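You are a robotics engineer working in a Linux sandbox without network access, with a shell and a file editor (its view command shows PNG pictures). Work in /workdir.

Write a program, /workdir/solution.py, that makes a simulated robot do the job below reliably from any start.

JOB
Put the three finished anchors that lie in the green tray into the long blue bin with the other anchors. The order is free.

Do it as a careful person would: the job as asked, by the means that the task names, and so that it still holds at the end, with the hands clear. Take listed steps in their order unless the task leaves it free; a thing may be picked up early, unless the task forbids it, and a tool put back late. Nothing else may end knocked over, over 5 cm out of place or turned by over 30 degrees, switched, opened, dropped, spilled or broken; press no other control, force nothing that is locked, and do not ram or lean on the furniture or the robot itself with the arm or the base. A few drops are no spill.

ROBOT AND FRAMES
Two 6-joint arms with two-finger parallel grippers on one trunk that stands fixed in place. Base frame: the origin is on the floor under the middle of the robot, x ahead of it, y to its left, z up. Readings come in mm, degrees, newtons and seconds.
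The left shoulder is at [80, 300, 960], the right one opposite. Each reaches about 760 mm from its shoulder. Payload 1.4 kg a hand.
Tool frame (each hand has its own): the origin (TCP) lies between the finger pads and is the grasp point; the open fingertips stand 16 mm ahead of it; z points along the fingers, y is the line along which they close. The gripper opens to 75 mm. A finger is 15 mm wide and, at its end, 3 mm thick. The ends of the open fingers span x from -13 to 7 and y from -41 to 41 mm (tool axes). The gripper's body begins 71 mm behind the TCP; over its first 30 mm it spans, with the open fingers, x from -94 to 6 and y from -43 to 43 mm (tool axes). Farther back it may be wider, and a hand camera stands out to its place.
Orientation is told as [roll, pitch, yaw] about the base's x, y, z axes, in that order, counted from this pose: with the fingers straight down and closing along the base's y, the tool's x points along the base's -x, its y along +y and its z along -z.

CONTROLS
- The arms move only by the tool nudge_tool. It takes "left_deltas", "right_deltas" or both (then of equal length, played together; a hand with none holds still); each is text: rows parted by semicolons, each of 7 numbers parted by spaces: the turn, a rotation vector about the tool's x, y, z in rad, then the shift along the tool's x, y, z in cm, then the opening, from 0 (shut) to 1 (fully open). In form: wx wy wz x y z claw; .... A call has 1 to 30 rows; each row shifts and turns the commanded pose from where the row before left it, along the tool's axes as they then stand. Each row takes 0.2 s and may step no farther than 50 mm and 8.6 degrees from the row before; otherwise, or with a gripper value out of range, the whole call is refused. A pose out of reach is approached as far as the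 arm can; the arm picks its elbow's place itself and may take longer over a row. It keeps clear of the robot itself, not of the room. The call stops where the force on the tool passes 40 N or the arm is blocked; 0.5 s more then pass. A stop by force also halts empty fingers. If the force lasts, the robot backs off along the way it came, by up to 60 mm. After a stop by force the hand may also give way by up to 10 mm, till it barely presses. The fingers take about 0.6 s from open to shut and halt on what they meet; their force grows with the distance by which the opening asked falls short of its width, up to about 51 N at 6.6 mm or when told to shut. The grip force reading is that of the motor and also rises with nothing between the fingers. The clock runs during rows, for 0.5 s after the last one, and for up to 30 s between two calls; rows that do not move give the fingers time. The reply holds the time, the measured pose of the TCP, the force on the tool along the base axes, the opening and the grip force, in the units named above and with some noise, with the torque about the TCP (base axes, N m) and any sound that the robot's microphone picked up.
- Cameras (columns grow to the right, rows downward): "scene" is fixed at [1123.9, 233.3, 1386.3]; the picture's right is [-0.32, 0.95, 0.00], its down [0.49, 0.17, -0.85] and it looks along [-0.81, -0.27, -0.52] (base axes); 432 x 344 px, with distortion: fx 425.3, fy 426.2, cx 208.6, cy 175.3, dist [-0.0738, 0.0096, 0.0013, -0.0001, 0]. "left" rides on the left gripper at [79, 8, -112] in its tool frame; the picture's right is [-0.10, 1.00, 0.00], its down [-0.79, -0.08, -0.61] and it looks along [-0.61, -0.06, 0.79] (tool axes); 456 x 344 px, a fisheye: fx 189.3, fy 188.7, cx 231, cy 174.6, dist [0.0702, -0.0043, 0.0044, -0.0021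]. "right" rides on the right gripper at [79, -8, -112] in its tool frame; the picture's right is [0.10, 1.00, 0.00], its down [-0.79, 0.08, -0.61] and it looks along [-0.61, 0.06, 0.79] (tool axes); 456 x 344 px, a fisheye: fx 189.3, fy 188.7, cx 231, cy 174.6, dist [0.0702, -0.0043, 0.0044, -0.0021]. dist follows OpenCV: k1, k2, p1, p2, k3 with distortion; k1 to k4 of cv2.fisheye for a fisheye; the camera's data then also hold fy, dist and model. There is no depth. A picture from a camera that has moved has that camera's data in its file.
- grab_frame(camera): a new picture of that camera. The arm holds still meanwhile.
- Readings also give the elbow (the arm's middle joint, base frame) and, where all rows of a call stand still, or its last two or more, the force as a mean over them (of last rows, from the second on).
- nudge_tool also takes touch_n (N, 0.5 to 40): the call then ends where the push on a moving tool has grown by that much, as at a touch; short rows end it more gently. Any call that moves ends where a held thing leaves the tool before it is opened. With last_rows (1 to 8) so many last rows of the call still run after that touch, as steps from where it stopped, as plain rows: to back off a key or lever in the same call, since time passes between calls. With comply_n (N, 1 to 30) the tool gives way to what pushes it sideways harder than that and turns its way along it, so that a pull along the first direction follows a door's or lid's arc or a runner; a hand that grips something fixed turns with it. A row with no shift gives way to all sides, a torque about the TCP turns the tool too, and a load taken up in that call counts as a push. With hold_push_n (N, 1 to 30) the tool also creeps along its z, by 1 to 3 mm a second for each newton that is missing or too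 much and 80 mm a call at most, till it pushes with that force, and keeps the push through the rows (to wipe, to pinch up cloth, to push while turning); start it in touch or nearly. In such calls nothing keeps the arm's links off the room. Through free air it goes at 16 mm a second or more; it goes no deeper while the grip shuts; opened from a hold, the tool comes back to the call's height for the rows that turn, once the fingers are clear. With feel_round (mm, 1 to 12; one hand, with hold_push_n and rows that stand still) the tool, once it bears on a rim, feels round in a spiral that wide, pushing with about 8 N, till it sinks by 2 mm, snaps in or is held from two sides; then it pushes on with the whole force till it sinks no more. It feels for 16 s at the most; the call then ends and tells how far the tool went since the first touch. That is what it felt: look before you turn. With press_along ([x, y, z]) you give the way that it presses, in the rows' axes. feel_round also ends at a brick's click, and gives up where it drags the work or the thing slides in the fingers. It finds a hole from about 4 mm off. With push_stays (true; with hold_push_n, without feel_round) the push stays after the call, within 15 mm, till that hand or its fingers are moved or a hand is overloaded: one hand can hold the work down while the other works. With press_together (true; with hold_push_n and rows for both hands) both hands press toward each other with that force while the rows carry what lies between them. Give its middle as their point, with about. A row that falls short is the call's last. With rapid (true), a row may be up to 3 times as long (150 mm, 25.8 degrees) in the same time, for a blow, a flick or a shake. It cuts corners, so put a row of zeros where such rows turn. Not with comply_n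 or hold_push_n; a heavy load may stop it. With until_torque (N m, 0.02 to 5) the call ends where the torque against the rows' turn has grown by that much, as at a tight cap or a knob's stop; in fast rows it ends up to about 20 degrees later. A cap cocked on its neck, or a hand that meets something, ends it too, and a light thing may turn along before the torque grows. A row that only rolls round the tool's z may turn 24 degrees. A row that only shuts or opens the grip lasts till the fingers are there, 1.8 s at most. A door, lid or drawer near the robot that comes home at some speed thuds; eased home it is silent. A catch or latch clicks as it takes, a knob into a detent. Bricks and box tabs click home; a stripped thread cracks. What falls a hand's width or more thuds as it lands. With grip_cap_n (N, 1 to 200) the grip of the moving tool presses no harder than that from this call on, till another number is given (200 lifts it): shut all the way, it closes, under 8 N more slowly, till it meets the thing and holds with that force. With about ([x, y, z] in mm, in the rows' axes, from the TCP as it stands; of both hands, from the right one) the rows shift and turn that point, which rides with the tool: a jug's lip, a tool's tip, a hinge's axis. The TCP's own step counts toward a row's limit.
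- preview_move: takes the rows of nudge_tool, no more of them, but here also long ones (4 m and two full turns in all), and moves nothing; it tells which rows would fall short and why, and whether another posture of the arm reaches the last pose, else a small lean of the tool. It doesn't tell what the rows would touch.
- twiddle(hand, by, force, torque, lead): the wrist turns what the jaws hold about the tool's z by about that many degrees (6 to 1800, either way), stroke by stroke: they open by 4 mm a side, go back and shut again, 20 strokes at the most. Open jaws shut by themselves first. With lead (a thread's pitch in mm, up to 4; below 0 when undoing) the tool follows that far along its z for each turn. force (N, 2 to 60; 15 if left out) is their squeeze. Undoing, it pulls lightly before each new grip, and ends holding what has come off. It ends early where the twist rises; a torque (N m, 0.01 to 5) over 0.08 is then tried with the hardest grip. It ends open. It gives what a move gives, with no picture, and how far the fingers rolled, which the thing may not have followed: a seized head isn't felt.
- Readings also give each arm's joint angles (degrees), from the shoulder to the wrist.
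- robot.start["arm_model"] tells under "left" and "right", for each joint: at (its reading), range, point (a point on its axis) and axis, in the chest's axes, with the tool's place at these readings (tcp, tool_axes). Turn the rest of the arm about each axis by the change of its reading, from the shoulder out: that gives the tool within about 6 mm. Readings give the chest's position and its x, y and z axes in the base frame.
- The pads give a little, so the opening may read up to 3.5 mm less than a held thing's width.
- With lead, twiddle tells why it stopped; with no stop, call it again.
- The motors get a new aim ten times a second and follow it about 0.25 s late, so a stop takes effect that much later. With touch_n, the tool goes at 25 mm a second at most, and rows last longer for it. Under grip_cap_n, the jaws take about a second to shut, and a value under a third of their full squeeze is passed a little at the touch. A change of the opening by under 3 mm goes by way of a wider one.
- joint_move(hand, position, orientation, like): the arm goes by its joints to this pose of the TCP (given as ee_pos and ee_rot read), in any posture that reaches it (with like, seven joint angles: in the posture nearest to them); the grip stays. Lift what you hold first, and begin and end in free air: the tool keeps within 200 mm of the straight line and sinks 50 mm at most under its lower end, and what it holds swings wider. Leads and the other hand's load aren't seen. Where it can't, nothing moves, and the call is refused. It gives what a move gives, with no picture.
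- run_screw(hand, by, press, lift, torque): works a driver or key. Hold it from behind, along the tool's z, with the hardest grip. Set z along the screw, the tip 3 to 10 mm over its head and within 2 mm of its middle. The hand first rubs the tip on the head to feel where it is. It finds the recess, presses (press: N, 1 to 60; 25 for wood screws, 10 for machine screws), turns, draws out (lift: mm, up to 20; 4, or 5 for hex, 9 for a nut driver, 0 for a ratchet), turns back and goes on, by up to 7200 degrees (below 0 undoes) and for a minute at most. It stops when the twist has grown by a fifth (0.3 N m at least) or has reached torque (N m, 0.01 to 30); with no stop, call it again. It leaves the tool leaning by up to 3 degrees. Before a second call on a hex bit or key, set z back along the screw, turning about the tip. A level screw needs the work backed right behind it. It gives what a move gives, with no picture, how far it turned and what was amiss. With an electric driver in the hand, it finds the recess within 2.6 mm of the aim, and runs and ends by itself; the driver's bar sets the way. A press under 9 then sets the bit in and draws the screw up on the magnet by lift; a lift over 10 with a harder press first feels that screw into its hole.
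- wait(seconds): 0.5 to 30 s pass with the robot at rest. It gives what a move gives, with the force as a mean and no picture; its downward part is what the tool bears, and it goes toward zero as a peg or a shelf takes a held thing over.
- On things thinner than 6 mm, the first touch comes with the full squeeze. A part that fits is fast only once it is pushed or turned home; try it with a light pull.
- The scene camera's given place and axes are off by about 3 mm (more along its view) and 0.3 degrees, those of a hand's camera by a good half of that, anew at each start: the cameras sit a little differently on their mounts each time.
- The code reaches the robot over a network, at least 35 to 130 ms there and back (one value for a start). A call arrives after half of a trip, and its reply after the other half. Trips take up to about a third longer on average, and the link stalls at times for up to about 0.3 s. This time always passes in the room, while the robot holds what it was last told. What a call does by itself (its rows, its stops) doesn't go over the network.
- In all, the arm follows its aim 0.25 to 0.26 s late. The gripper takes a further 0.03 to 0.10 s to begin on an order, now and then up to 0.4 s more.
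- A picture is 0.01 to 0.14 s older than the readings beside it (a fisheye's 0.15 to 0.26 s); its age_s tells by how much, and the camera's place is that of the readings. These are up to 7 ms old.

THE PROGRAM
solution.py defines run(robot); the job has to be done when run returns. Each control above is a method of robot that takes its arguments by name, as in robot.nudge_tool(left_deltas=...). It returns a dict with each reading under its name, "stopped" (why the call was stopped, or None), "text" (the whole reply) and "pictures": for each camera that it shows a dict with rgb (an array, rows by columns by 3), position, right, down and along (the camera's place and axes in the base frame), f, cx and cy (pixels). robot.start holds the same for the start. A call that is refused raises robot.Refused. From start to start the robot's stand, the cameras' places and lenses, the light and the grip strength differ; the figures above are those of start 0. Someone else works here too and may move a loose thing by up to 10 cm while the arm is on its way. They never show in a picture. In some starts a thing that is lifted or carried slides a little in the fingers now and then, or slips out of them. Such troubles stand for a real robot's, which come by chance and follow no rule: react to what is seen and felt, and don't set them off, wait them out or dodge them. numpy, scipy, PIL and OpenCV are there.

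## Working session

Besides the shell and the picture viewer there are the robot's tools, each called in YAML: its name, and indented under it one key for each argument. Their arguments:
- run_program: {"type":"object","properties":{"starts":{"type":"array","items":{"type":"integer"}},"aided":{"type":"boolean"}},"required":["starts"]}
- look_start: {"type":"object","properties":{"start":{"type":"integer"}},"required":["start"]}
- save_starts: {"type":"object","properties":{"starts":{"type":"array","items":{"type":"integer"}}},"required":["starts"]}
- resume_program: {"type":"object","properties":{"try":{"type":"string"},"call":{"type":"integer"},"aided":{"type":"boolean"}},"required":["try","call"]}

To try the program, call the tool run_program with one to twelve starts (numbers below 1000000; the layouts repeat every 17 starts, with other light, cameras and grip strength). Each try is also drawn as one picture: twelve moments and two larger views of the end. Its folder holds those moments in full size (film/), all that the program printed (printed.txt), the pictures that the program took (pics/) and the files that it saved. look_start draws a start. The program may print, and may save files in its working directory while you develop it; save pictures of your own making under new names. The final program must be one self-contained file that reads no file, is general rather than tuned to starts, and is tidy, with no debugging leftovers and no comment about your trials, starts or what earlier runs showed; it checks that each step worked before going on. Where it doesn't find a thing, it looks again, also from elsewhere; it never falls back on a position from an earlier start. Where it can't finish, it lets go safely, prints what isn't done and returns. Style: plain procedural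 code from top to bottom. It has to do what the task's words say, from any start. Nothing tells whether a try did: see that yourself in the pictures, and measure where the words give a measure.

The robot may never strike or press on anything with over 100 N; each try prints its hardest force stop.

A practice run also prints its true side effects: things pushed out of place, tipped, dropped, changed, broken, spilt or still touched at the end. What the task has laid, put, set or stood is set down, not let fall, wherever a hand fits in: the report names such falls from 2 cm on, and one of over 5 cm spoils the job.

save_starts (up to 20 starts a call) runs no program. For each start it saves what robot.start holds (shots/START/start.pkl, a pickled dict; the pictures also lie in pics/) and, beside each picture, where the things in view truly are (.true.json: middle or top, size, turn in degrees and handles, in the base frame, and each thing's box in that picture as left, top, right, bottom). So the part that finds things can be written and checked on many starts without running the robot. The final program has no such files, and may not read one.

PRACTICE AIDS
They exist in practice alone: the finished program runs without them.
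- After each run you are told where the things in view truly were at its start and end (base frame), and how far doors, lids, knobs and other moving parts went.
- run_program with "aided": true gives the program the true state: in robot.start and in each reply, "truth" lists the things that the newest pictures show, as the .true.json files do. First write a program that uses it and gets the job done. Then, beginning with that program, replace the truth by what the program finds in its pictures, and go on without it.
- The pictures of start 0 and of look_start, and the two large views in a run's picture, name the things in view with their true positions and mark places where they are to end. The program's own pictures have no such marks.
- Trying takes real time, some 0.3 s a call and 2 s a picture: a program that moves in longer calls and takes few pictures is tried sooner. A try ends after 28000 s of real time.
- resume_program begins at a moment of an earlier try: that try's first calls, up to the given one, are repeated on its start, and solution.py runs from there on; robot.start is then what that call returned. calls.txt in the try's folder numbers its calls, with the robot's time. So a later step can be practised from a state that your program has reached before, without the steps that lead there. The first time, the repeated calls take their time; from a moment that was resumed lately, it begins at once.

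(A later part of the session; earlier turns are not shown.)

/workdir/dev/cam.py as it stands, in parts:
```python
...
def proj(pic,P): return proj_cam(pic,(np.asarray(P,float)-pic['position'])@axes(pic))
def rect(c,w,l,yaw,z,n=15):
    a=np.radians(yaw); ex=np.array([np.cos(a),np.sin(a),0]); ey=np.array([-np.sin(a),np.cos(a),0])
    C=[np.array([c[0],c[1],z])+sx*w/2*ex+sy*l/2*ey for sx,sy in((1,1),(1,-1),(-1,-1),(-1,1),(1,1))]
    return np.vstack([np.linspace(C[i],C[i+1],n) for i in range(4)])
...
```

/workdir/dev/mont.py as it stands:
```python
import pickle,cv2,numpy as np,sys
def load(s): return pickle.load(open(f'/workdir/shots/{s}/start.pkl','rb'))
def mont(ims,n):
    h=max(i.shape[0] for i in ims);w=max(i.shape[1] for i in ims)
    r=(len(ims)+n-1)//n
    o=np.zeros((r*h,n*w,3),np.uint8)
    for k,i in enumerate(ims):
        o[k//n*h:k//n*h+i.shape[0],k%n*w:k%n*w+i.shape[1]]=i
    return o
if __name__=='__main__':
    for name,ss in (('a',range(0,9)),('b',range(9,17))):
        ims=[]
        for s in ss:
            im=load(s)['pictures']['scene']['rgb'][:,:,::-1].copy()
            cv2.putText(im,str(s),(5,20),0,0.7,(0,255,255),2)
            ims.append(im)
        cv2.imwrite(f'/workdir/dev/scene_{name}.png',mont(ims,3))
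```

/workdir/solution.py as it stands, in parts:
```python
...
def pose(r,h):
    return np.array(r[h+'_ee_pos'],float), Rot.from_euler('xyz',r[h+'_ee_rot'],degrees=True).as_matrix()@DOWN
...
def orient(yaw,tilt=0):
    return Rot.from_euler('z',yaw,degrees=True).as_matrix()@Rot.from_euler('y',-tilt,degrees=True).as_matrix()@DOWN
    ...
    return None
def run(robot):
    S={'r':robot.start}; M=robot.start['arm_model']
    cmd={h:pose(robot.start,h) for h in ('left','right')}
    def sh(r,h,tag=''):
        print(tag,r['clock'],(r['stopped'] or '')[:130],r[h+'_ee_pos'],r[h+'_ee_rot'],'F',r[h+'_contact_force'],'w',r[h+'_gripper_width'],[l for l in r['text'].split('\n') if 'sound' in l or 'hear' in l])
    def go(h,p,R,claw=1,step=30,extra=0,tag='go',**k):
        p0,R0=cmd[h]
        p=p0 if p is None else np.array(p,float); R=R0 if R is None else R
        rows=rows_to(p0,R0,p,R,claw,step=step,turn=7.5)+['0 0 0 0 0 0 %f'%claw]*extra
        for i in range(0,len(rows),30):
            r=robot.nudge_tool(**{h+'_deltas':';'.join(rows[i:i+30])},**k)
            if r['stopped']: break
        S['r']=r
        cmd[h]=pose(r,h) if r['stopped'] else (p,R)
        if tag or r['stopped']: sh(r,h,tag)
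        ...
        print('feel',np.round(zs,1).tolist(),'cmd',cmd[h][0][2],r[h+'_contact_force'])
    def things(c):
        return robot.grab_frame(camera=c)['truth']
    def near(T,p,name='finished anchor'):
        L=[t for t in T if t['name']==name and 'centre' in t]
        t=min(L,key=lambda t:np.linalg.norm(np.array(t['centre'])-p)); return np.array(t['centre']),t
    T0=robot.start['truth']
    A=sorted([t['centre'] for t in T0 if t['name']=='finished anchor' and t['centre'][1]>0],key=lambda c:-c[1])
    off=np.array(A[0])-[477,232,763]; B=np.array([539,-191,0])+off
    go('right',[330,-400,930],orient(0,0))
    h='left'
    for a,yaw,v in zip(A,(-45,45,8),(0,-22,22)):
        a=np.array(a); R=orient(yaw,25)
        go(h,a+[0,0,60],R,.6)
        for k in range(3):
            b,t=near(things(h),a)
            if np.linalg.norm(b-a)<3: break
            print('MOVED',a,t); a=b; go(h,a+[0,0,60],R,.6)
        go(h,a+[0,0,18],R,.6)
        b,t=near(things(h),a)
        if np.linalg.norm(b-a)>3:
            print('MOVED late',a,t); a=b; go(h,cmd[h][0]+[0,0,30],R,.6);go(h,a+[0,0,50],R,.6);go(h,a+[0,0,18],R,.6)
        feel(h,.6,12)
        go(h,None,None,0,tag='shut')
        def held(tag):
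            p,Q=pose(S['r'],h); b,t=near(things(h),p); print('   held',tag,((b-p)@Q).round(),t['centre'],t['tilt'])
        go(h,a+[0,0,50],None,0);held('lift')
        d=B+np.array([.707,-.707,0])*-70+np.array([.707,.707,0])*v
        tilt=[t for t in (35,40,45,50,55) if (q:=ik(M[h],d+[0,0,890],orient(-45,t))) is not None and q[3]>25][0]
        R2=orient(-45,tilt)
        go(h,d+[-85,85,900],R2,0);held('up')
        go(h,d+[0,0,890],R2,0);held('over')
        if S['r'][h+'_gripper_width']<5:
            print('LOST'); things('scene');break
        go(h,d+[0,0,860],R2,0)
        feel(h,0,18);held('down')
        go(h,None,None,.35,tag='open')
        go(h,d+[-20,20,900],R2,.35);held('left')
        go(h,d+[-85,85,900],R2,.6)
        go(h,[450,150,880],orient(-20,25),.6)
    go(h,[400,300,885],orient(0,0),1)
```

View /workdir/runs/005_start5/film.png

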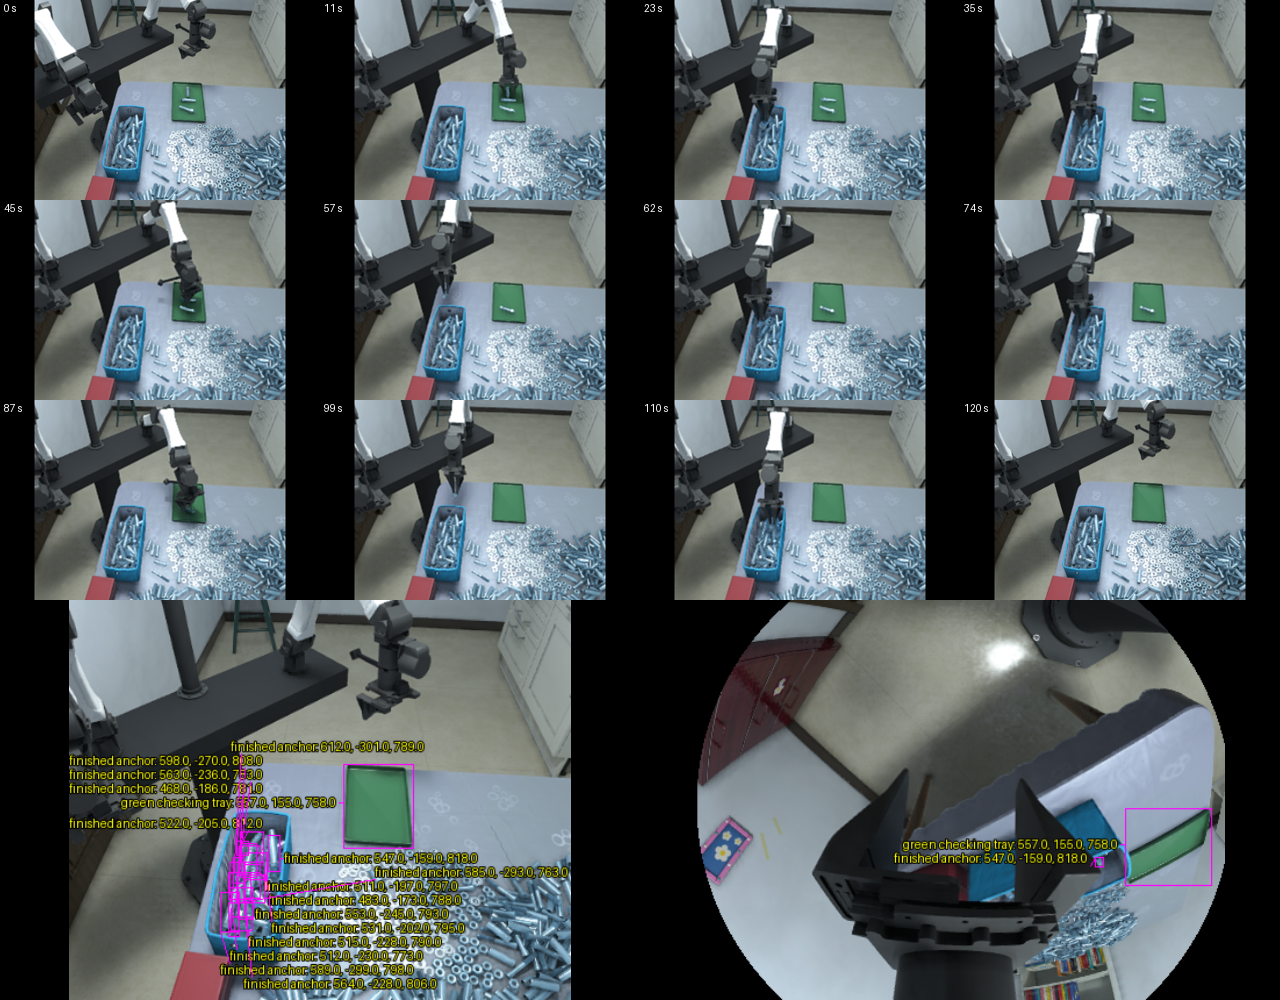

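```bash
cd /workdir/dev; python3 - <<'E'
s=open('../solution.py').read()
s=s.replace("def run(robot):\n","def run(robot):\n    import builtins\n    f=open('log.txt','w'); D=[]\n    def print(*a):\n        builtins.print(*a,file=f,flush=True)\n        if a[0].startswith(('MOVED','LOST')): builtins.print(*a)\n")
s=s.replace("        return robot.grab_frame(camera=c)['truth']","        r=robot.grab_frame(camera=c); D.append((tag,c,r['pictures'][c],r['truth'],{k:v for k,v in S['r'].items() if k not in('pictures','text','truth')})); pickle.dump(D,open('D.pkl','wb')); return r['truth']").replace("def things(c):","def things(c,tag=''):")
s=s.replace("b,t=near(things(h),p); print","b,t=near(things(h,tag),p); print")
s=s.replace("<3: break\n            print('MOVED',a,t)","<3: break\n            print('MOVED',a,b,t['yaw'],S['r']['clock'])").replace("print('MOVED late',a,t)","print('MOVED late',a,b,S['r']['clock'])")
s=s.replace("        go(h,a+[0,0,60],R,.6)\n        for k","        go(h,a+[0,0,90],orient(yaw,15),.6);things(h,'high')\n        go(h,a+[0,0,60],R,.6)\n        for k")
s=s.replace("near(things(h),a)","near(things(h,'hover'),a)")
s=s.replace("orient(yaw,25)","orient(yaw,32)")
s=s.replace("        go(h,None,None,0,tag='shut')","""        z=pose(S['r'],h)[0][2]
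        go(h,[*cmd[h][0][:2],z+2],None,.6,tag='relieve')
        go(h,None,None,0,tag='shut')""")
s=s.replace("        go(h,[450,150,880],orient(-20,25),.6)","        go(h,[450,150,880],orient(-20,25),.6);things(h,'back');things('scene','back')")
s=s.replace("print('LOST'); things('scene');break","print('LOST'); go(h,[400,300,900],orient(0,0),1);things('scene','lost');go(h,[450,50,900],orient(-30,10),1);things(h,'lost');break")
open('../solution.py','w').write(s)
E
```

```text
(no output)
```

run_program:
  starts: [6,7,8,9,10,11,12,13,14,15,16,17]
  aided: true

```text
start 6: the program ran to its end; ended at 110 s after 134 calls; force stops 0; side effects: finished anchor was let fall 2 cm into its place; picture: runs/006_start6/film.png
truly, at the start (base frame, mm): finished anchor middle [477.0, 232.0, 763.0], turned -134.0 degrees; finished anchor middle [517.0, 191.0, 763.0], turned 45.0 degrees; finished anchor middle [554.0, 143.0, 763.0], turned 98.0 degrees; finished anchor middle [479.0, -193.0, 791.0], turned 95.0 degrees; finished anchor middle [433.0, -151.0, 781.0], turned 136.0 degrees; finished anchor middle [494.0, -166.0, 798.0], turned 166.0 degrees; finished anchor middle [553.0, -263.0, 798.0], turned -146.0 degrees; finished anchor middle [528.0, -192.0, 806.0], turned -134.0 degrees; finished anchor middle [452.0, -138.0, 791.0], turned 1.0 degrees; finished anchor middle [563.0, -234.0, 809.0], turned 52.0 degrees; blue fabric bin middle [539.0, -191.0, 806.0], turned -135.0 degrees; finished anchor middle [564.0, -231.0, 788.0], turned -133.0 degrees; green checking tray middle [516.0, 191.0, 758.0], turned -135.0 degrees; finished anchor middle [514.0, -144.0, 806.0], turned 52.0 degrees; finished anchor middle [489.0, -106.0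, 805.0], turned 72.0 degrees; finished anchor middle [606.0, -288.0, 786.0], turned 115.0 degrees
truly, at the end (base frame, mm): finished anchor middle [475.0, -166.0, 797.0], turned -103.0 degrees; finished anchor middle [511.0, -124.0, 817.0], turned 163.0 degrees; green checking tray middle [517.0, 190.0, 758.0], turned -135.0 degrees; finished anchor middle [479.0, -193.0, 790.0], turned 96.0 degrees; finished anchor middle [553.0, -264.0, 798.0], turned -146.0 degrees; finished anchor middle [563.0, -234.0, 808.0], turned 53.0 degrees; finished anchor middle [531.0, -195.0, 806.0], turned -133.0 degrees; finished anchor middle [449.0, -138.0, 789.0], turned 4.0 degrees; blue fabric bin middle [539.0, -191.0, 806.0], turned -135.0 degrees; finished anchor middle [606.0, -288.0, 786.0], turned 115.0 degrees; washer middle [657.0, 122.0, 755.0], turned -99.0 degrees; hex nut middle [678.0, 132.0, 756.0], turned -80.0 degrees; washer middle [690.0, 153.0, 755.0], turned -132.0 degrees; washer middle [660.0, 100.0, 751.0], turned -90.0 degrees; washer middle [712.0, 179.0, 755.0], turned -112.0 degrees; washer middle [654.0, 79.0, 753.0], turned -132.0 degrees

start 7: the program ran to its end; ended at 121 s after 139 calls; force stops 0; side effects: none; picture: runs/006_start7/film.png
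truly, at the start (base frame, mm): finished anchor middle [442.0, 197.0, 763.0], turned -134.0 degrees; blue fabric bin top [503.0, -226.0, 754.0], turned -135.0 degrees; finished anchor middle [481.0, 156.0, 763.0], turned 45.0 degrees; finished anchor middle [519.0, 108.0, 763.0], turned 98.0 degrees; finished anchor middle [444.0, -228.0, 791.0], turned 95.0 degrees; finished anchor middle [482.0, -245.0, 793.0], turned 6.0 degrees; finished anchor middle [441.0, -230.0, 773.0], turned -120.0 degrees; finished anchor middle [493.0, -228.0, 806.0], turned -134.0 degrees; finished anchor middle [458.0, -201.0, 798.0], turned 166.0 degrees; finished anchor middle [398.0, -186.0, 781.0], turned 136.0 degrees; finished anchor middle [518.0, -299.0, 798.0], turned -146.0 degrees; finished anchor middle [492.0, -236.0, 784.0], turned -164.0 degrees; finished anchor middle [528.0, -269.0, 809.0], turned 52.0 degrees; finished anchor middle [417.0, -174.0, 791.0], turned 1.0 degrees; blue fabric bin middle [503.0, -226.0, 806.0], turned -135.0 degrees; finished anchor middle [478.0, -179.0, 806.0], turned 52.0 degrees
truly, at the end (base frame, mm): finished anchor middle [444.0, -183.0, 797.0], turned -39.0 degrees; blue fabric bin top [503.0, -227.0, 754.0], turned -135.0 degrees; finished anchor middle [437.0, -200.0, 802.0], turned 38.0 degrees; finished anchor middle [471.0, -158.0, 817.0], turned 18.0 degrees; green checking tray middle [481.0, 157.0, 758.0], turned -135.0 degrees; finished anchor middle [444.0, -228.0, 790.0], turned 95.0 degrees; finished anchor middle [518.0, -299.0, 798.0], turned -146.0 degrees; finished anchor middle [441.0, -230.0, 773.0], turned -120.0 degrees; finished anchor middle [482.0, -245.0, 793.0], turned 6.0 degrees; finished anchor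 middle [397.0, -186.0, 781.0], turned 133.0 degrees; finished anchor middle [494.0, -228.0, 806.0], turned -135.0 degrees; finished anchor middle [528.0, -270.0, 808.0], turned 53.0 degrees; finished anchor middle [514.0, -293.0, 763.0], turned -123.0 degrees; finished anchor middle [542.0, -301.0, 789.0], turned -1.0 degrees; finished anchor middle [492.0, -236.0, 784.0], turned -166.0 degrees; finished anchor middle [528.0, -267.0, 788.0], turned -133.0 degrees

start 8: the program ran to its end; ended at 102 s after 120 calls; force stops 0; side effects: finished anchor was let fall 3 cm into its place; picture: runs/006_start8/film.png
truly, at the start (base frame, mm): finished anchor middle [513.0, 197.0, 763.0], turned -134.0 degrees; finished anchor middle [552.0, 156.0, 763.0], turned 45.0 degrees; finished anchor middle [590.0, 108.0, 763.0], turned 98.0 degrees; finished anchor middle [515.0, -228.0, 791.0], turned 95.0 degrees; finished anchor middle [469.0, -186.0, 781.0], turned 136.0 degrees; finished anchor middle [487.0, -174.0, 791.0], turned 1.0 degrees; finished anchor middle [529.0, -201.0, 798.0], turned 166.0 degrees; finished anchor middle [553.0, -245.0, 793.0], turned 6.0 degrees; finished anchor middle [563.0, -228.0, 806.0], turned -134.0 degrees; finished anchor middle [589.0, -299.0, 798.0], turned -146.0 degrees; blue fabric bin middle [574.0, -226.0, 806.0], turned -135.0 degrees; finished anchor middle [525.0, -141.0, 805.0], turned 72.0 degrees; finished anchor middle [599.0, -269.0, 809.0], turned 52.0 degrees; finished anchor middle [599.0, -266.0, 788.0], turned -133.0 degrees; finished anchor middle [612.0, -301.0, 789.0], turned -1.0 degrees; green checking tray middle [552.0, 156.0, 758.0], turned -135.0 degrees
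truly, at the end (base frame, mm): finished anchor middle [514.0, -206.0, 796.0], turned -104.0 degrees; finished anchor middle [502.0, -191.0, 807.0], turned 77.0 degrees; finished anchor middle [511.0, -162.0, 811.0], turned 28.0 degrees; green checking tray middle [552.0, 155.0, 758.0], turned -135.0 degrees; finished anchor middle [515.0, -229.0, 790.0], turned 106.0 degrees; finished anchor middle [468.0, -186.0, 781.0], turned 135.0 degrees; finished anchor middle [553.0, -245.0, 793.0], turned 6.0 degrees; finished anchor middle [484.0, -173.0, 789.0], turned 4.0 degrees; finished anchor middle [589.0, -299.0, 798.0], turned -146.0 degrees; finished anchor middle [533.0, -202.0, 794.0], turned 159.0 degrees; finished anchor middle [565.0, -229.0, 806.0], turned -134.0 degrees; finished anchor middle [599.0, -269.0, 808.0], turned 53.0 degrees; finished anchor middle [612.0, -301.0, 789.0], turned -1.0 degrees; blue fabric bin middle [574.0, -226.0, 806.0], turned -135.0 degrees; finished anchor middle [599.0, -266.0, 788.0], turned -133.0 degrees; finished anchor middle [642.0, -323.0, 786.0], turned 115.0 degrees

start 9: the program ran to its end; ended at 113 s after 139 calls; force stops 0; side effects: none; picture: runs/006_start9/film.png
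truly, at the start (base frame, mm): finished anchor middle [477.0, 232.0, 763.0], turned -134.0 degrees; finished anchor middle [517.0, 191.0, 763.0], turned 45.0 degrees; finished anchor middle [554.0, 143.0, 763.0], turned 98.0 degrees; finished anchor middle [479.0, -193.0, 791.0], turned 95.0 degrees; finished anchor middle [477.0, -195.0, 773.0], turned -120.0 degrees; finished anchor middle [518.0, -210.0, 793.0], turned 6.0 degrees; finished anchor middle [433.0, -151.0, 781.0], turned 136.0 degrees; finished anchor middle [553.0, -263.0, 798.0], turned -146.0 degrees; finished anchor middle [494.0, -166.0, 798.0], turned 166.0 degrees; finished anchor middle [528.0, -192.0, 806.0], turned -134.0 degrees; finished anchor middle [452.0, -138.0, 791.0], turned 1.0 degrees; finished anchor middle [528.0, -200.0, 784.0], turned -164.0 degrees; finished anchor middle [549.0, -257.0, 763.0], turned -123.0 degrees; finished anchor middle [563.0, -234.0, 809.0], turned 52.0 degrees; blue fabric bin middle [539.0, -191.0, 806.0], turned -135.0 degrees; finished anchor middle [564.0, -231.0, 788.0], turned -133.0 degrees
truly, at the end (base frame, mm): finished anchor middle [478.0, -171.0, 796.0], turned -108.0 degrees; finished anchor middle [481.0, -151.0, 800.0], turned 35.0 degrees; finished anchor middle [511.0, -126.0, 817.0], turned 166.0 degrees; green checking tray middle [520.0, 194.0, 758.0], turned -136.0 degrees; finished anchor middle [481.0, -193.0, 790.0], turned 100.0 degrees; finished anchor middle [554.0, -264.0, 798.0], turned -146.0 degrees; finished anchor middle [477.0, -195.0, 773.0], turned -121.0 degrees; finished anchor middle [518.0, -210.0, 793.0], turned 5.0 degrees; finished anchor middle [433.0, -151.0, 781.0], turned 134.0 degrees; finished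 anchor middle [549.0, -257.0, 763.0], turned -123.0 degrees; finished anchor middle [577.0, -265.0, 789.0], turned -1.0 degrees; finished anchor middle [563.0, -234.0, 808.0], turned 53.0 degrees; finished anchor middle [532.0, -195.0, 806.0], turned -133.0 degrees; finished anchor middle [448.0, -138.0, 789.0], turned 4.0 degrees; finished anchor middle [514.0, -197.0, 774.0], turned -50.0 degrees; finished anchor middle [528.0, -200.0, 784.0], turned -165.0 degrees
MOVED [517. 191. 763.] [518. 196. 763.] 120.0 38.5
MOVED [554. 143. 763.] [557. 145. 763.] 97.0 79.5

start 10: the program ran to its end; ended at 104 s after 127 calls; force stops 0; side effects: none; picture: runs/006_start10/film.png
truly, at the start (base frame, mm): finished anchor middle [442.0, 197.0, 763.0], turned -134.0 degrees; finished anchor middle [481.0, 156.0, 763.0], turned 45.0 degrees; finished anchor middle [519.0, 108.0, 763.0], turned 98.0 degrees; finished anchor middle [444.0, -228.0, 791.0], turned 95.0 degrees; finished anchor middle [482.0, -245.0, 793.0], turned 6.0 degrees; finished anchor middle [441.0, -230.0, 773.0], turned -120.0 degrees; finished anchor middle [493.0, -228.0, 806.0], turned -134.0 degrees; finished anchor middle [458.0, -201.0, 798.0], turned 166.0 degrees; finished anchor middle [398.0, -186.0, 781.0], turned 136.0 degrees; finished anchor middle [518.0, -299.0, 798.0], turned -146.0 degrees; finished anchor middle [492.0, -236.0, 784.0], turned -164.0 degrees; finished anchor middle [528.0, -269.0, 809.0], turned 52.0 degrees; finished anchor middle [417.0, -174.0, 791.0], turned 1.0 degrees; blue fabric bin middle [503.0, -226.0, 806.0], turned -135.0 degrees; finished anchor middle [514.0, -293.0, 763.0], turned -123.0 degrees; finished anchor middle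 [528.0, -266.0, 788.0], turned -133.0 degrees
truly, at the end (base frame, mm): finished anchor middle [442.0, -209.0, 796.0], turned -147.0 degrees; finished anchor middle [445.0, -185.0, 800.0], turned 34.0 degrees; finished anchor middle [474.0, -158.0, 818.0], turned 171.0 degrees; green checking tray middle [481.0, 155.0, 758.0], turned -135.0 degrees; finished anchor middle [445.0, -228.0, 790.0], turned 101.0 degrees; finished anchor middle [518.0, -299.0, 798.0], turned -146.0 degrees; finished anchor middle [441.0, -230.0, 773.0], turned -120.0 degrees; finished anchor middle [482.0, -245.0, 793.0], turned 5.0 degrees; finished anchor middle [397.0, -186.0, 781.0], turned 135.0 degrees; finished anchor middle [496.0, -230.0, 806.0], turned -133.0 degrees; finished anchor middle [528.0, -269.0, 808.0], turned 53.0 degrees; finished anchor middle [514.0, -293.0, 763.0], turned -123.0 degrees; finished anchor middle [542.0, -301.0, 789.0], turned -2.0 degrees; finished anchor middle [492.0, -235.0, 784.0], turned -165.0 degrees; finished anchor middle [528.0, -266.0, 788.0], turned -133.0 degrees; finished anchor middle [413.0, -173.0, 789.0], turned 5.0 degrees

start 11: the program ran to its end; ended at 109 s after 129 calls; force stops 0; side effects: finished anchor was let fall 2 cm into its place; picture: runs/006_start11/film.png
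truly, at the start (base frame, mm): finished anchor middle [513.0, 197.0, 763.0], turned -134.0 degrees; finished anchor middle [552.0, 156.0, 763.0], turned 45.0 degrees; finished anchor middle [590.0, 108.0, 763.0], turned 98.0 degrees; finished anchor middle [515.0, -228.0, 791.0], turned 95.0 degrees; finished anchor middle [469.0, -186.0, 781.0], turned 136.0 degrees; finished anchor middle [512.0, -230.0, 773.0], turned -120.0 degrees; finished anchor middle [487.0, -174.0, 791.0], turned 1.0 degrees; finished anchor middle [529.0, -201.0, 798.0], turned 166.0 degrees; finished anchor middle [553.0, -245.0, 793.0], turned 6.0 degrees; finished anchor middle [490.0, -184.0, 763.0], turned -131.0 degrees; finished anchor middle [563.0, -228.0, 806.0], turned -134.0 degrees; finished anchor middle [500.0, -157.0, 784.0], turned 60.0 degrees; finished anchor middle [563.0, -236.0, 784.0], turned -164.0 degrees; finished anchor middle [549.0, -179.0, 806.0], turned 52.0 degrees; finished anchor middle [589.0, -299.0, 798.0], turned -146.0 degrees; blue fabric bin middle [574.0, -226.0, 806.0], turned -135.0 degrees
truly, at the end (base frame, mm): finished anchor middle [513.0, -208.0, 796.0], turned -149.0 degrees; finished anchor middle [512.0, -194.0, 806.0], turned 67.0 degrees; finished anchor middle [516.0, -174.0, 811.0], turned 0.0 degrees; green checking tray middle [551.0, 156.0, 758.0], turned -135.0 degrees; finished anchor middle [515.0, -228.0, 790.0], turned 99.0 degrees; finished anchor middle [468.0, -186.0, 781.0], turned 134.0 degrees; finished anchor middle [553.0, -245.0, 793.0], turned 5.0 degrees; finished anchor middle [484.0, -173.0, 789.0], turned 4.0 degrees; finished anchor middle [589.0, -299.0, 798.0], turned -146.0 degrees; finished anchor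 middle [530.0, -201.0, 797.0], turned 168.0 degrees; finished anchor middle [563.0, -227.0, 806.0], turned -135.0 degrees; finished anchor middle [563.0, -235.0, 784.0], turned -165.0 degrees; finished anchor middle [599.0, -269.0, 808.0], turned 53.0 degrees; finished anchor middle [612.0, -301.0, 789.0], turned -2.0 degrees; blue fabric bin middle [574.0, -226.0, 806.0], turned -135.0 degrees; finished anchor middle [599.0, -266.0, 788.0], turned -133.0 degrees

start 12: the program ran to its end; ended at 127 s after 147 calls; force stops 0; side effects: none; picture: runs/006_start12/film.png
truly, at the start (base frame, mm): finished anchor middle [442.0, 197.0, 763.0], turned -134.0 degrees; finished anchor middle [481.0, 156.0, 763.0], turned 45.0 degrees; finished anchor middle [519.0, 108.0, 763.0], turned 98.0 degrees; finished anchor middle [444.0, -228.0, 791.0], turned 95.0 degrees; finished anchor middle [482.0, -245.0, 793.0], turned 6.0 degrees; finished anchor middle [441.0, -230.0, 773.0], turned -120.0 degrees; finished anchor middle [493.0, -228.0, 806.0], turned -134.0 degrees; finished anchor middle [458.0, -201.0, 798.0], turned 166.0 degrees; finished anchor middle [398.0, -186.0, 781.0], turned 136.0 degrees; finished anchor middle [518.0, -299.0, 798.0], turned -146.0 degrees; finished anchor middle [492.0, -236.0, 784.0], turned -164.0 degrees; finished anchor middle [528.0, -269.0, 809.0], turned 52.0 degrees; finished anchor middle [417.0, -174.0, 791.0], turned 1.0 degrees; blue fabric bin middle [503.0, -226.0, 806.0], turned -135.0 degrees; finished anchor middle [528.0, -266.0, 788.0], turned -133.0 degrees; finished anchor middle [478.0, -179.0, 806.0], turned 52.0 degrees
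truly, at the end (base frame, mm): finished anchor middle [445.0, -201.0, 794.0], turned -143.0 degrees; finished anchor middle [442.0, -202.0, 810.0], turned 61.0 degrees; finished anchor middle [450.0, -175.0, 813.0], turned 3.0 degrees; green checking tray middle [482.0, 155.0, 758.0], turned -135.0 degrees; finished anchor middle [444.0, -229.0, 790.0], turned 104.0 degrees; finished anchor middle [518.0, -299.0, 798.0], turned -146.0 degrees; finished anchor middle [482.0, -245.0, 793.0], turned 4.0 degrees; finished anchor middle [397.0, -186.0, 781.0], turned 135.0 degrees; finished anchor middle [495.0, -230.0, 806.0], turned -133.0 degrees; finished anchor middle [528.0, -270.0, 808.0], turned 53.0 degrees; finished anchor middle [542.0, -301.0, 789.0], turned -2.0 degrees; finished anchor middle [492.0, -236.0, 784.0], turned -166.0 degrees; finished anchor middle [528.0, -266.0, 788.0], turned -134.0 degrees; finished anchor middle [413.0, -174.0, 789.0], turned 4.0 degrees; blue fabric bin middle [503.0, -226.0, 806.0], turned -135.0 degrees; finished anchor middle [534.0, -250.0, 792.0], turned 92.0 degrees

start 13: the program ran to its end; ended at 100 s after 122 calls; force stops 0; side effects: none; picture: runs/006_start13/film.png
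truly, at the start (base frame, mm): finished anchor middle [513.0, 197.0, 763.0], turned -134.0 degrees; finished anchor middle [552.0, 156.0, 763.0], turned 45.0 degrees; finished anchor middle [590.0, 108.0, 763.0], turned 98.0 degrees; finished anchor middle [515.0, -228.0, 791.0], turned 95.0 degrees; finished anchor middle [469.0, -186.0, 781.0], turned 136.0 degrees; finished anchor middle [487.0, -174.0, 791.0], turned 1.0 degrees; finished anchor middle [529.0, -201.0, 798.0], turned 166.0 degrees; finished anchor middle [553.0, -245.0, 793.0], turned 6.0 degrees; finished anchor middle [563.0, -228.0, 806.0], turned -134.0 degrees; finished anchor middle [500.0, -157.0, 784.0], turned 60.0 degrees; finished anchor middle [563.0, -236.0, 784.0], turned -164.0 degrees; finished anchor middle [549.0, -179.0, 806.0], turned 52.0 degrees; finished anchor middle [589.0, -299.0, 798.0], turned -146.0 degrees; blue fabric bin middle [574.0, -226.0, 806.0], turned -135.0 degrees; finished anchor middle [525.0, -141.0, 805.0], turned 72.0 degrees; finished anchor middle [599.0, -269.0, 809.0], turned 52.0 degrees
truly, at the end (base frame, mm): finished anchor middle [508.0, -167.0, 795.0], turned -14.0 degrees; finished anchor middle [479.0, -182.0, 798.0], turned -129.0 degrees; finished anchor middle [542.0, -158.0, 819.0], turned -119.0 degrees; green checking tray middle [551.0, 156.0, 758.0], turned -135.0 degrees; finished anchor middle [518.0, -232.0, 790.0], turned 101.0 degrees; finished anchor middle [472.0, -189.0, 780.0], turned 89.0 degrees; finished anchor middle [489.0, -178.0, 789.0], turned -2.0 degrees; finished anchor middle [556.0, -248.0, 793.0], turned 3.0 degrees; finished anchor middle [535.0, -205.0, 795.0], turned 172.0 degrees; finished anchor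 middle [593.0, -304.0, 797.0], turned -146.0 degrees; finished anchor middle [568.0, -231.0, 806.0], turned -137.0 degrees; finished anchor middle [566.0, -239.0, 782.0], turned -169.0 degrees; finished anchor middle [602.0, -274.0, 807.0], turned 54.0 degrees; blue fabric bin middle [578.0, -230.0, 806.0], turned -135.0 degrees; finished anchor middle [616.0, -305.0, 789.0], turned 0.0 degrees; finished anchor middle [603.0, -270.0, 788.0], turned -135.0 degrees

start 14: the program ran to its end; ended at 101 s after 113 calls; force stops 0; side effects: finished anchor was let fall 4 cm into its place; finished anchor was let fall 3 cm into its place; picture: runs/006_start14/film.png
truly, at the start (base frame, mm): finished anchor middle [513.0, 197.0, 763.0], turned -134.0 degrees; finished anchor middle [552.0, 156.0, 763.0], turned 45.0 degrees; finished anchor middle [590.0, 108.0, 763.0], turned 98.0 degrees; finished anchor middle [469.0, -186.0, 781.0], turned 136.0 degrees; finished anchor middle [515.0, -228.0, 791.0], turned 95.0 degrees; finished anchor middle [487.0, -174.0, 791.0], turned 1.0 degrees; finished anchor middle [529.0, -201.0, 798.0], turned 166.0 degrees; finished anchor middle [553.0, -245.0, 793.0], turned 6.0 degrees; finished anchor middle [563.0, -228.0, 806.0], turned -134.0 degrees; blue fabric bin middle [574.0, -226.0, 806.0], turned -135.0 degrees; finished anchor middle [589.0, -299.0, 798.0], turned -146.0 degrees; finished anchor middle [525.0, -141.0, 805.0], turned 72.0 degrees; finished anchor middle [599.0, -269.0, 809.0], turned 52.0 degrees; finished anchor middle [599.0, -266.0, 788.0], turned -133.0 degrees; green checking tray middle [552.0, 156.0, 758.0], turned -135.0 degrees; finished anchor middle [631.0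, -229.0, 802.0], turned -118.0 degrees
truly, at the end (base frame, mm): finished anchor middle [506.0, -158.0, 801.0], turned -162.0 degrees; finished anchor middle [521.0, -205.0, 801.0], turned -82.0 degrees; finished anchor middle [529.0, -152.0, 815.0], turned -18.0 degrees; green checking tray middle [551.0, 156.0, 758.0], turned -135.0 degrees; finished anchor middle [516.0, -230.0, 789.0], turned 97.0 degrees; finished anchor middle [470.0, -188.0, 781.0], turned 81.0 degrees; finished anchor middle [487.0, -176.0, 789.0], turned -2.0 degrees; finished anchor middle [556.0, -247.0, 793.0], turned 4.0 degrees; finished anchor middle [592.0, -306.0, 797.0], turned -143.0 degrees; finished anchor middle [567.0, -230.0, 806.0], turned -138.0 degrees; finished anchor middle [602.0, -273.0, 808.0], turned 54.0 degrees; blue fabric bin middle [577.0, -229.0, 806.0], turned -135.0 degrees; finished anchor middle [531.0, -141.0, 805.0], turned 59.0 degrees; finished anchor middle [646.0, -327.0, 786.0], turned 119.0 degrees; washer middle [692.0, 87.0, 755.0], turned -99.0 degrees; red box lid middle [717.0, -454.0, 819.0], turned -138.0 degrees

start 15: the program ran to its end; ended at 109 s after 125 calls; force stops 0; side effects: none; picture: runs/006_start15/film.png
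truly, at the start (base frame, mm): finished anchor middle [513.0, 197.0, 763.0], turned -134.0 degrees; finished anchor middle [552.0, 156.0, 763.0], turned 45.0 degrees; finished anchor middle [590.0, 108.0, 763.0], turned 98.0 degrees; finished anchor middle [515.0, -228.0, 791.0], turned 95.0 degrees; finished anchor middle [469.0, -186.0, 781.0], turned 136.0 degrees; finished anchor middle [487.0, -174.0, 791.0], turned 1.0 degrees; finished anchor middle [529.0, -201.0, 798.0], turned 166.0 degrees; finished anchor middle [553.0, -245.0, 793.0], turned 6.0 degrees; finished anchor middle [563.0, -228.0, 806.0], turned -134.0 degrees; finished anchor middle [563.0, -236.0, 784.0], turned -164.0 degrees; finished anchor middle [589.0, -299.0, 798.0], turned -146.0 degrees; blue fabric bin middle [574.0, -226.0, 806.0], turned -135.0 degrees; finished anchor middle [525.0, -141.0, 805.0], turned 72.0 degrees; finished anchor middle [599.0, -269.0, 809.0], turned 52.0 degrees; finished anchor middle [599.0, -266.0, 788.0], turned -133.0 degrees; finished anchor middle [605.0, -250.0, 792.0], turned 92.0 degrees
truly, at the end (base frame, mm): finished anchor middle [492.0, -170.0, 801.0], turned 121.0 degrees; finished anchor middle [535.0, -154.0, 817.0], turned -115.0 degrees; green checking tray middle [552.0, 155.0, 758.0], turned -135.0 degrees; finished anchor middle [518.0, -231.0, 790.0], turned 97.0 degrees; finished anchor middle [471.0, -189.0, 781.0], turned 102.0 degrees; finished anchor middle [484.0, -176.0, 785.0], turned 8.0 degrees; finished anchor middle [556.0, -248.0, 793.0], turned 3.0 degrees; finished anchor middle [532.0, -204.0, 797.0], turned 169.0 degrees; finished anchor middle [592.0, -304.0, 797.0], turned -145.0 degrees; finished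 anchor middle [567.0, -230.0, 805.0], turned -138.0 degrees; finished anchor middle [602.0, -274.0, 807.0], turned 55.0 degrees; finished anchor middle [616.0, -305.0, 789.0], turned 2.0 degrees; blue fabric bin middle [577.0, -230.0, 806.0], turned -135.0 degrees; finished anchor middle [603.0, -270.0, 788.0], turned -137.0 degrees; finished anchor middle [608.0, -254.0, 792.0], turned 93.0 degrees; finished anchor middle [620.0, -295.0, 777.0], turned -8.0 degrees

start 16: the program ran to its end; ended at 95 s after 115 calls; force stops 0; side effects: none; picture: runs/006_start16/film.png
truly, at the start (base frame, mm): finished anchor middle [513.0, 197.0, 763.0], turned -134.0 degrees; finished anchor middle [552.0, 156.0, 763.0], turned 45.0 degrees; finished anchor middle [590.0, 108.0, 763.0], turned 98.0 degrees; finished anchor middle [469.0, -186.0, 781.0], turned 136.0 degrees; finished anchor middle [515.0, -228.0, 791.0], turned 95.0 degrees; finished anchor middle [512.0, -230.0, 773.0], turned -120.0 degrees; finished anchor middle [487.0, -174.0, 791.0], turned 1.0 degrees; finished anchor middle [529.0, -201.0, 798.0], turned 166.0 degrees; finished anchor middle [553.0, -245.0, 793.0], turned 6.0 degrees; finished anchor middle [490.0, -184.0, 763.0], turned -131.0 degrees; finished anchor middle [563.0, -228.0, 806.0], turned -134.0 degrees; finished anchor middle [551.0, -246.0, 763.0], turned -122.0 degrees; finished anchor middle [549.0, -232.0, 774.0], turned -51.0 degrees; finished anchor middle [500.0, -157.0, 784.0], turned 60.0 degrees; finished anchor middle [563.0, -236.0, 784.0], turned -164.0 degrees; finished anchor middle [549.0, -179.0, 806.0], turned 52.0 degrees
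truly, at the end (base frame, mm): finished anchor middle [508.0, -139.0, 804.0], turned -110.0 degrees; finished anchor middle [475.0, -155.0, 840.0], turned -54.0 degrees; finished anchor middle [533.0, -151.0, 830.0], turned -133.0 degrees; green checking tray middle [551.0, 156.0, 758.0], turned -135.0 degrees; finished anchor middle [518.0, -232.0, 790.0], turned 98.0 degrees; finished anchor middle [472.0, -190.0, 779.0], turned 78.0 degrees; finished anchor middle [517.0, -235.0, 773.0], turned -120.0 degrees; finished anchor middle [491.0, -181.0, 786.0], turned -12.0 degrees; finished anchor middle [557.0, -248.0, 792.0], turned 5.0 degrees; finished anchor middle [536.0, -206.0, 794.0], turned -176.0 degrees; finished anchor middle [592.0, -305.0, 789.0], turned -140.0 degrees; finished anchor middle [498.0, -190.0, 763.0], turned -136.0 degrees; finished anchor middle [555.0, -250.0, 763.0], turned -122.0 degrees; finished anchor middle [553.0, -236.0, 774.0], turned -53.0 degrees; finished anchor middle [571.0, -228.0, 803.0], turned -141.0 degrees; finished anchor middle [589.0, -297.0, 763.0], turned -123.0 degrees

start 17: the program ran to its end; ended at 109 s after 123 calls; force stops 0; side effects: none; picture: runs/006_start17/film.png
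truly, at the start (base frame, mm): finished anchor middle [477.0, 232.0, 763.0], turned -134.0 degrees; finished anchor middle [517.0, 191.0, 763.0], turned 45.0 degrees; finished anchor middle [554.0, 143.0, 763.0], turned 98.0 degrees; finished anchor middle [479.0, -193.0, 791.0], turned 95.0 degrees; finished anchor middle [518.0, -210.0, 793.0], turned 6.0 degrees; finished anchor middle [553.0, -263.0, 798.0], turned -146.0 degrees; finished anchor middle [433.0, -151.0, 781.0], turned 136.0 degrees; finished anchor middle [494.0, -166.0, 798.0], turned 166.0 degrees; finished anchor middle [528.0, -192.0, 806.0], turned -134.0 degrees; finished anchor middle [528.0, -200.0, 784.0], turned -164.0 degrees; finished anchor middle [452.0, -138.0, 791.0], turned 1.0 degrees; finished anchor middle [563.0, -234.0, 809.0], turned 52.0 degrees; blue fabric bin middle [539.0, -191.0, 806.0], turned -135.0 degrees; finished anchor middle [577.0, -265.0, 789.0], turned -1.0 degrees; finished anchor middle [564.0, -231.0, 788.0], turned -133.0 degrees; green checking tray middle [516.0, 191.0, 758.0], turned -135.0 degrees
truly, at the end (base frame, mm): finished anchor middle [478.0, -170.0, 796.0], turned -144.0 degrees; finished anchor middle [481.0, -149.0, 800.0], turned 34.0 degrees; finished anchor middle [508.0, -120.0, 818.0], turned 79.0 degrees; green checking tray middle [516.0, 191.0, 758.0], turned -135.0 degrees; finished anchor middle [480.0, -193.0, 790.0], turned 96.0 degrees; finished anchor middle [553.0, -264.0, 798.0], turned -146.0 degrees; finished anchor middle [518.0, -210.0, 793.0], turned 5.0 degrees; finished anchor middle [433.0, -150.0, 781.0], turned 136.0 degrees; finished anchor middle [577.0, -265.0, 789.0], turned -2.0 degrees; finished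 anchor middle [563.0, -234.0, 808.0], turned 53.0 degrees; finished anchor middle [532.0, -195.0, 806.0], turned -133.0 degrees; finished anchor middle [448.0, -138.0, 788.0], turned 5.0 degrees; finished anchor middle [528.0, -200.0, 784.0], turned -165.0 degrees; finished anchor middle [564.0, -231.0, 788.0], turned -133.0 degrees; finished anchor middle [503.0, -166.0, 787.0], turned 133.0 degrees; blue fabric bin middle [539.0, -191.0, 806.0], turned -135.0 degrees
```

```bash
cd /workdir/runs/; for s in 14 16; do echo == $s; grep -E "held (over|down|left)|^feel \[8|^open" 006_start$s/log.txt | cut -c1-170; done; cd ../dev; cat > t2.py <<'E'
from cam import *
from mont import mont
import sys
D=pickle.load(open('../runs/006_start16/D.pkl','rb'))
ims=[]
for tag,c,p,T,r in D[:9]:
    im=p['rgb'][:,:,::-1].copy(); cv2.putText(im,tag,(3,15),0,.5,(0,255,255),1)
    if tag in('up','over','down','left'):
      for P in (rect((574,-226),119,277,-135,862),):
        for u in proj(p,P): cv2.circle(im,(int(round(u[0])),int(round(u[1]))),1,(0,0,255),-1)
    ims.append(im)
cv2.imwrite('v.png',mont(ims,3))
E
python3 t2.py
```

```text
== 14
   held over [19.  8. 12.] [498.0, -136.0, 857.0] 90
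feel [859.5, 853.9, 850.3, 850.0, 848.5, 847.7, 846.6, 845.2, 844.2, 843.5, 842.1, 841.3, 841.1] cmd 824.0 [-8.7, 10.0, 14.8]
   held down [14. 10.  8.] [503.0, -141.0, 826.0] 87
open 31.9  [526.4, -178.8, 838.3] [-0.2, -50.9, -45.2] F [4.8, -4.5, 1.9] w 26.7 []
   held left [77.  6. 54.] [504.0, -149.0, 803.0] 27
   held over [19.  7.  9.] [483.0, -156.0, 862.0] 93
feel [863.0, 859.0, 858.6, 859.4] cmd 851.0 [-7.3, 7.6, 1.4]
   held down [18.  8.  8.] [505.0, -182.0, 841.0] 93
open 61.6  [504.0, -192.0, 856.8] [-0.1, -49.6, -45.2] F [-4.3, 4.9, 1.2] w 26.5 []
   held left [71. 24. 60.] [506.0, -157.0, 801.0] 36
   held over [ 3. 11. 19.] [517.0, -149.0, 880.0] 70
feel [867.6, 864.0, 862.9, 862.3, 861.3, 860.4, 860.1] cmd 842.0 [-0.8, 1.0, 3.0]
   held down [ 3. 10. 19.] [522.0, -156.0, 846.0] 69
open 93.6  [506.3, -152.8, 860.0] [1.7, -52.8, -50.1] F [1.3, -0.4, 2.1] w 26.6 []
   held left [36. 17. 86.] [529.0, -152.0, 815.0] 74
== 16
   held over [23.  9. 15.] [498.0, -136.0, 856.0] 90
feel [862.9, 855.7, 854.7, 853.1, 851.2, 850.4, 849.0, 848.5, 847.6] cmd 836.0 [-5.3, 5.1, 12.8]
   held down [18.  9. 12.] [503.0, -142.0, 827.0] 86
open 25.8  [525.0, -178.3, 850.1] [-0.3, -50.7, -45.1] F [-1.0, 2.8, 1.6] w 26.8 []
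   held left [82. 14. 48.] [505.0, -137.0, 804.0] 23
   held over [28.  9.  9.] [484.0, -153.0, 861.0] 93
feel [867.6, 862.6, 860.2, 856.7, 855.8, 853.5, 851.4, 850.4, 849.5, 848.4, 847.5, 846.1, 845.1, 844.6, 844.3] cmd 818.0 [-7.4, 8.2, 15.8]
   held down [25.  9.  4.] [490.0, -162.0, 824.0] 82
open 62.0  [510.3, -197.6, 839.1] [-0.1, -52.0, -45.6] F [-2.6, 2.3, 3.4] w 26.7 []
   held left [59.  5. 17.] [475.0, -153.0, 839.0] 1
   held over [ 9. 11. 22.] [514.0, -149.0, 879.0] 69
feel [876.7, 876.4, 876.1, 875.2] cmd 851.0 [-0.4, 0.0, 2.8]
   held down [10. 12. 20.] [520.0, -155.0, 856.0] 67
open 88.2  [502.4, -152.6, 868.8] [1.9, -53.0, -51.0] F [-0.4, 1.3, 2.1] w 26.6 []
   held left [ 35. -22.  47.] [475.0, -155.0, 840.0] 2
```

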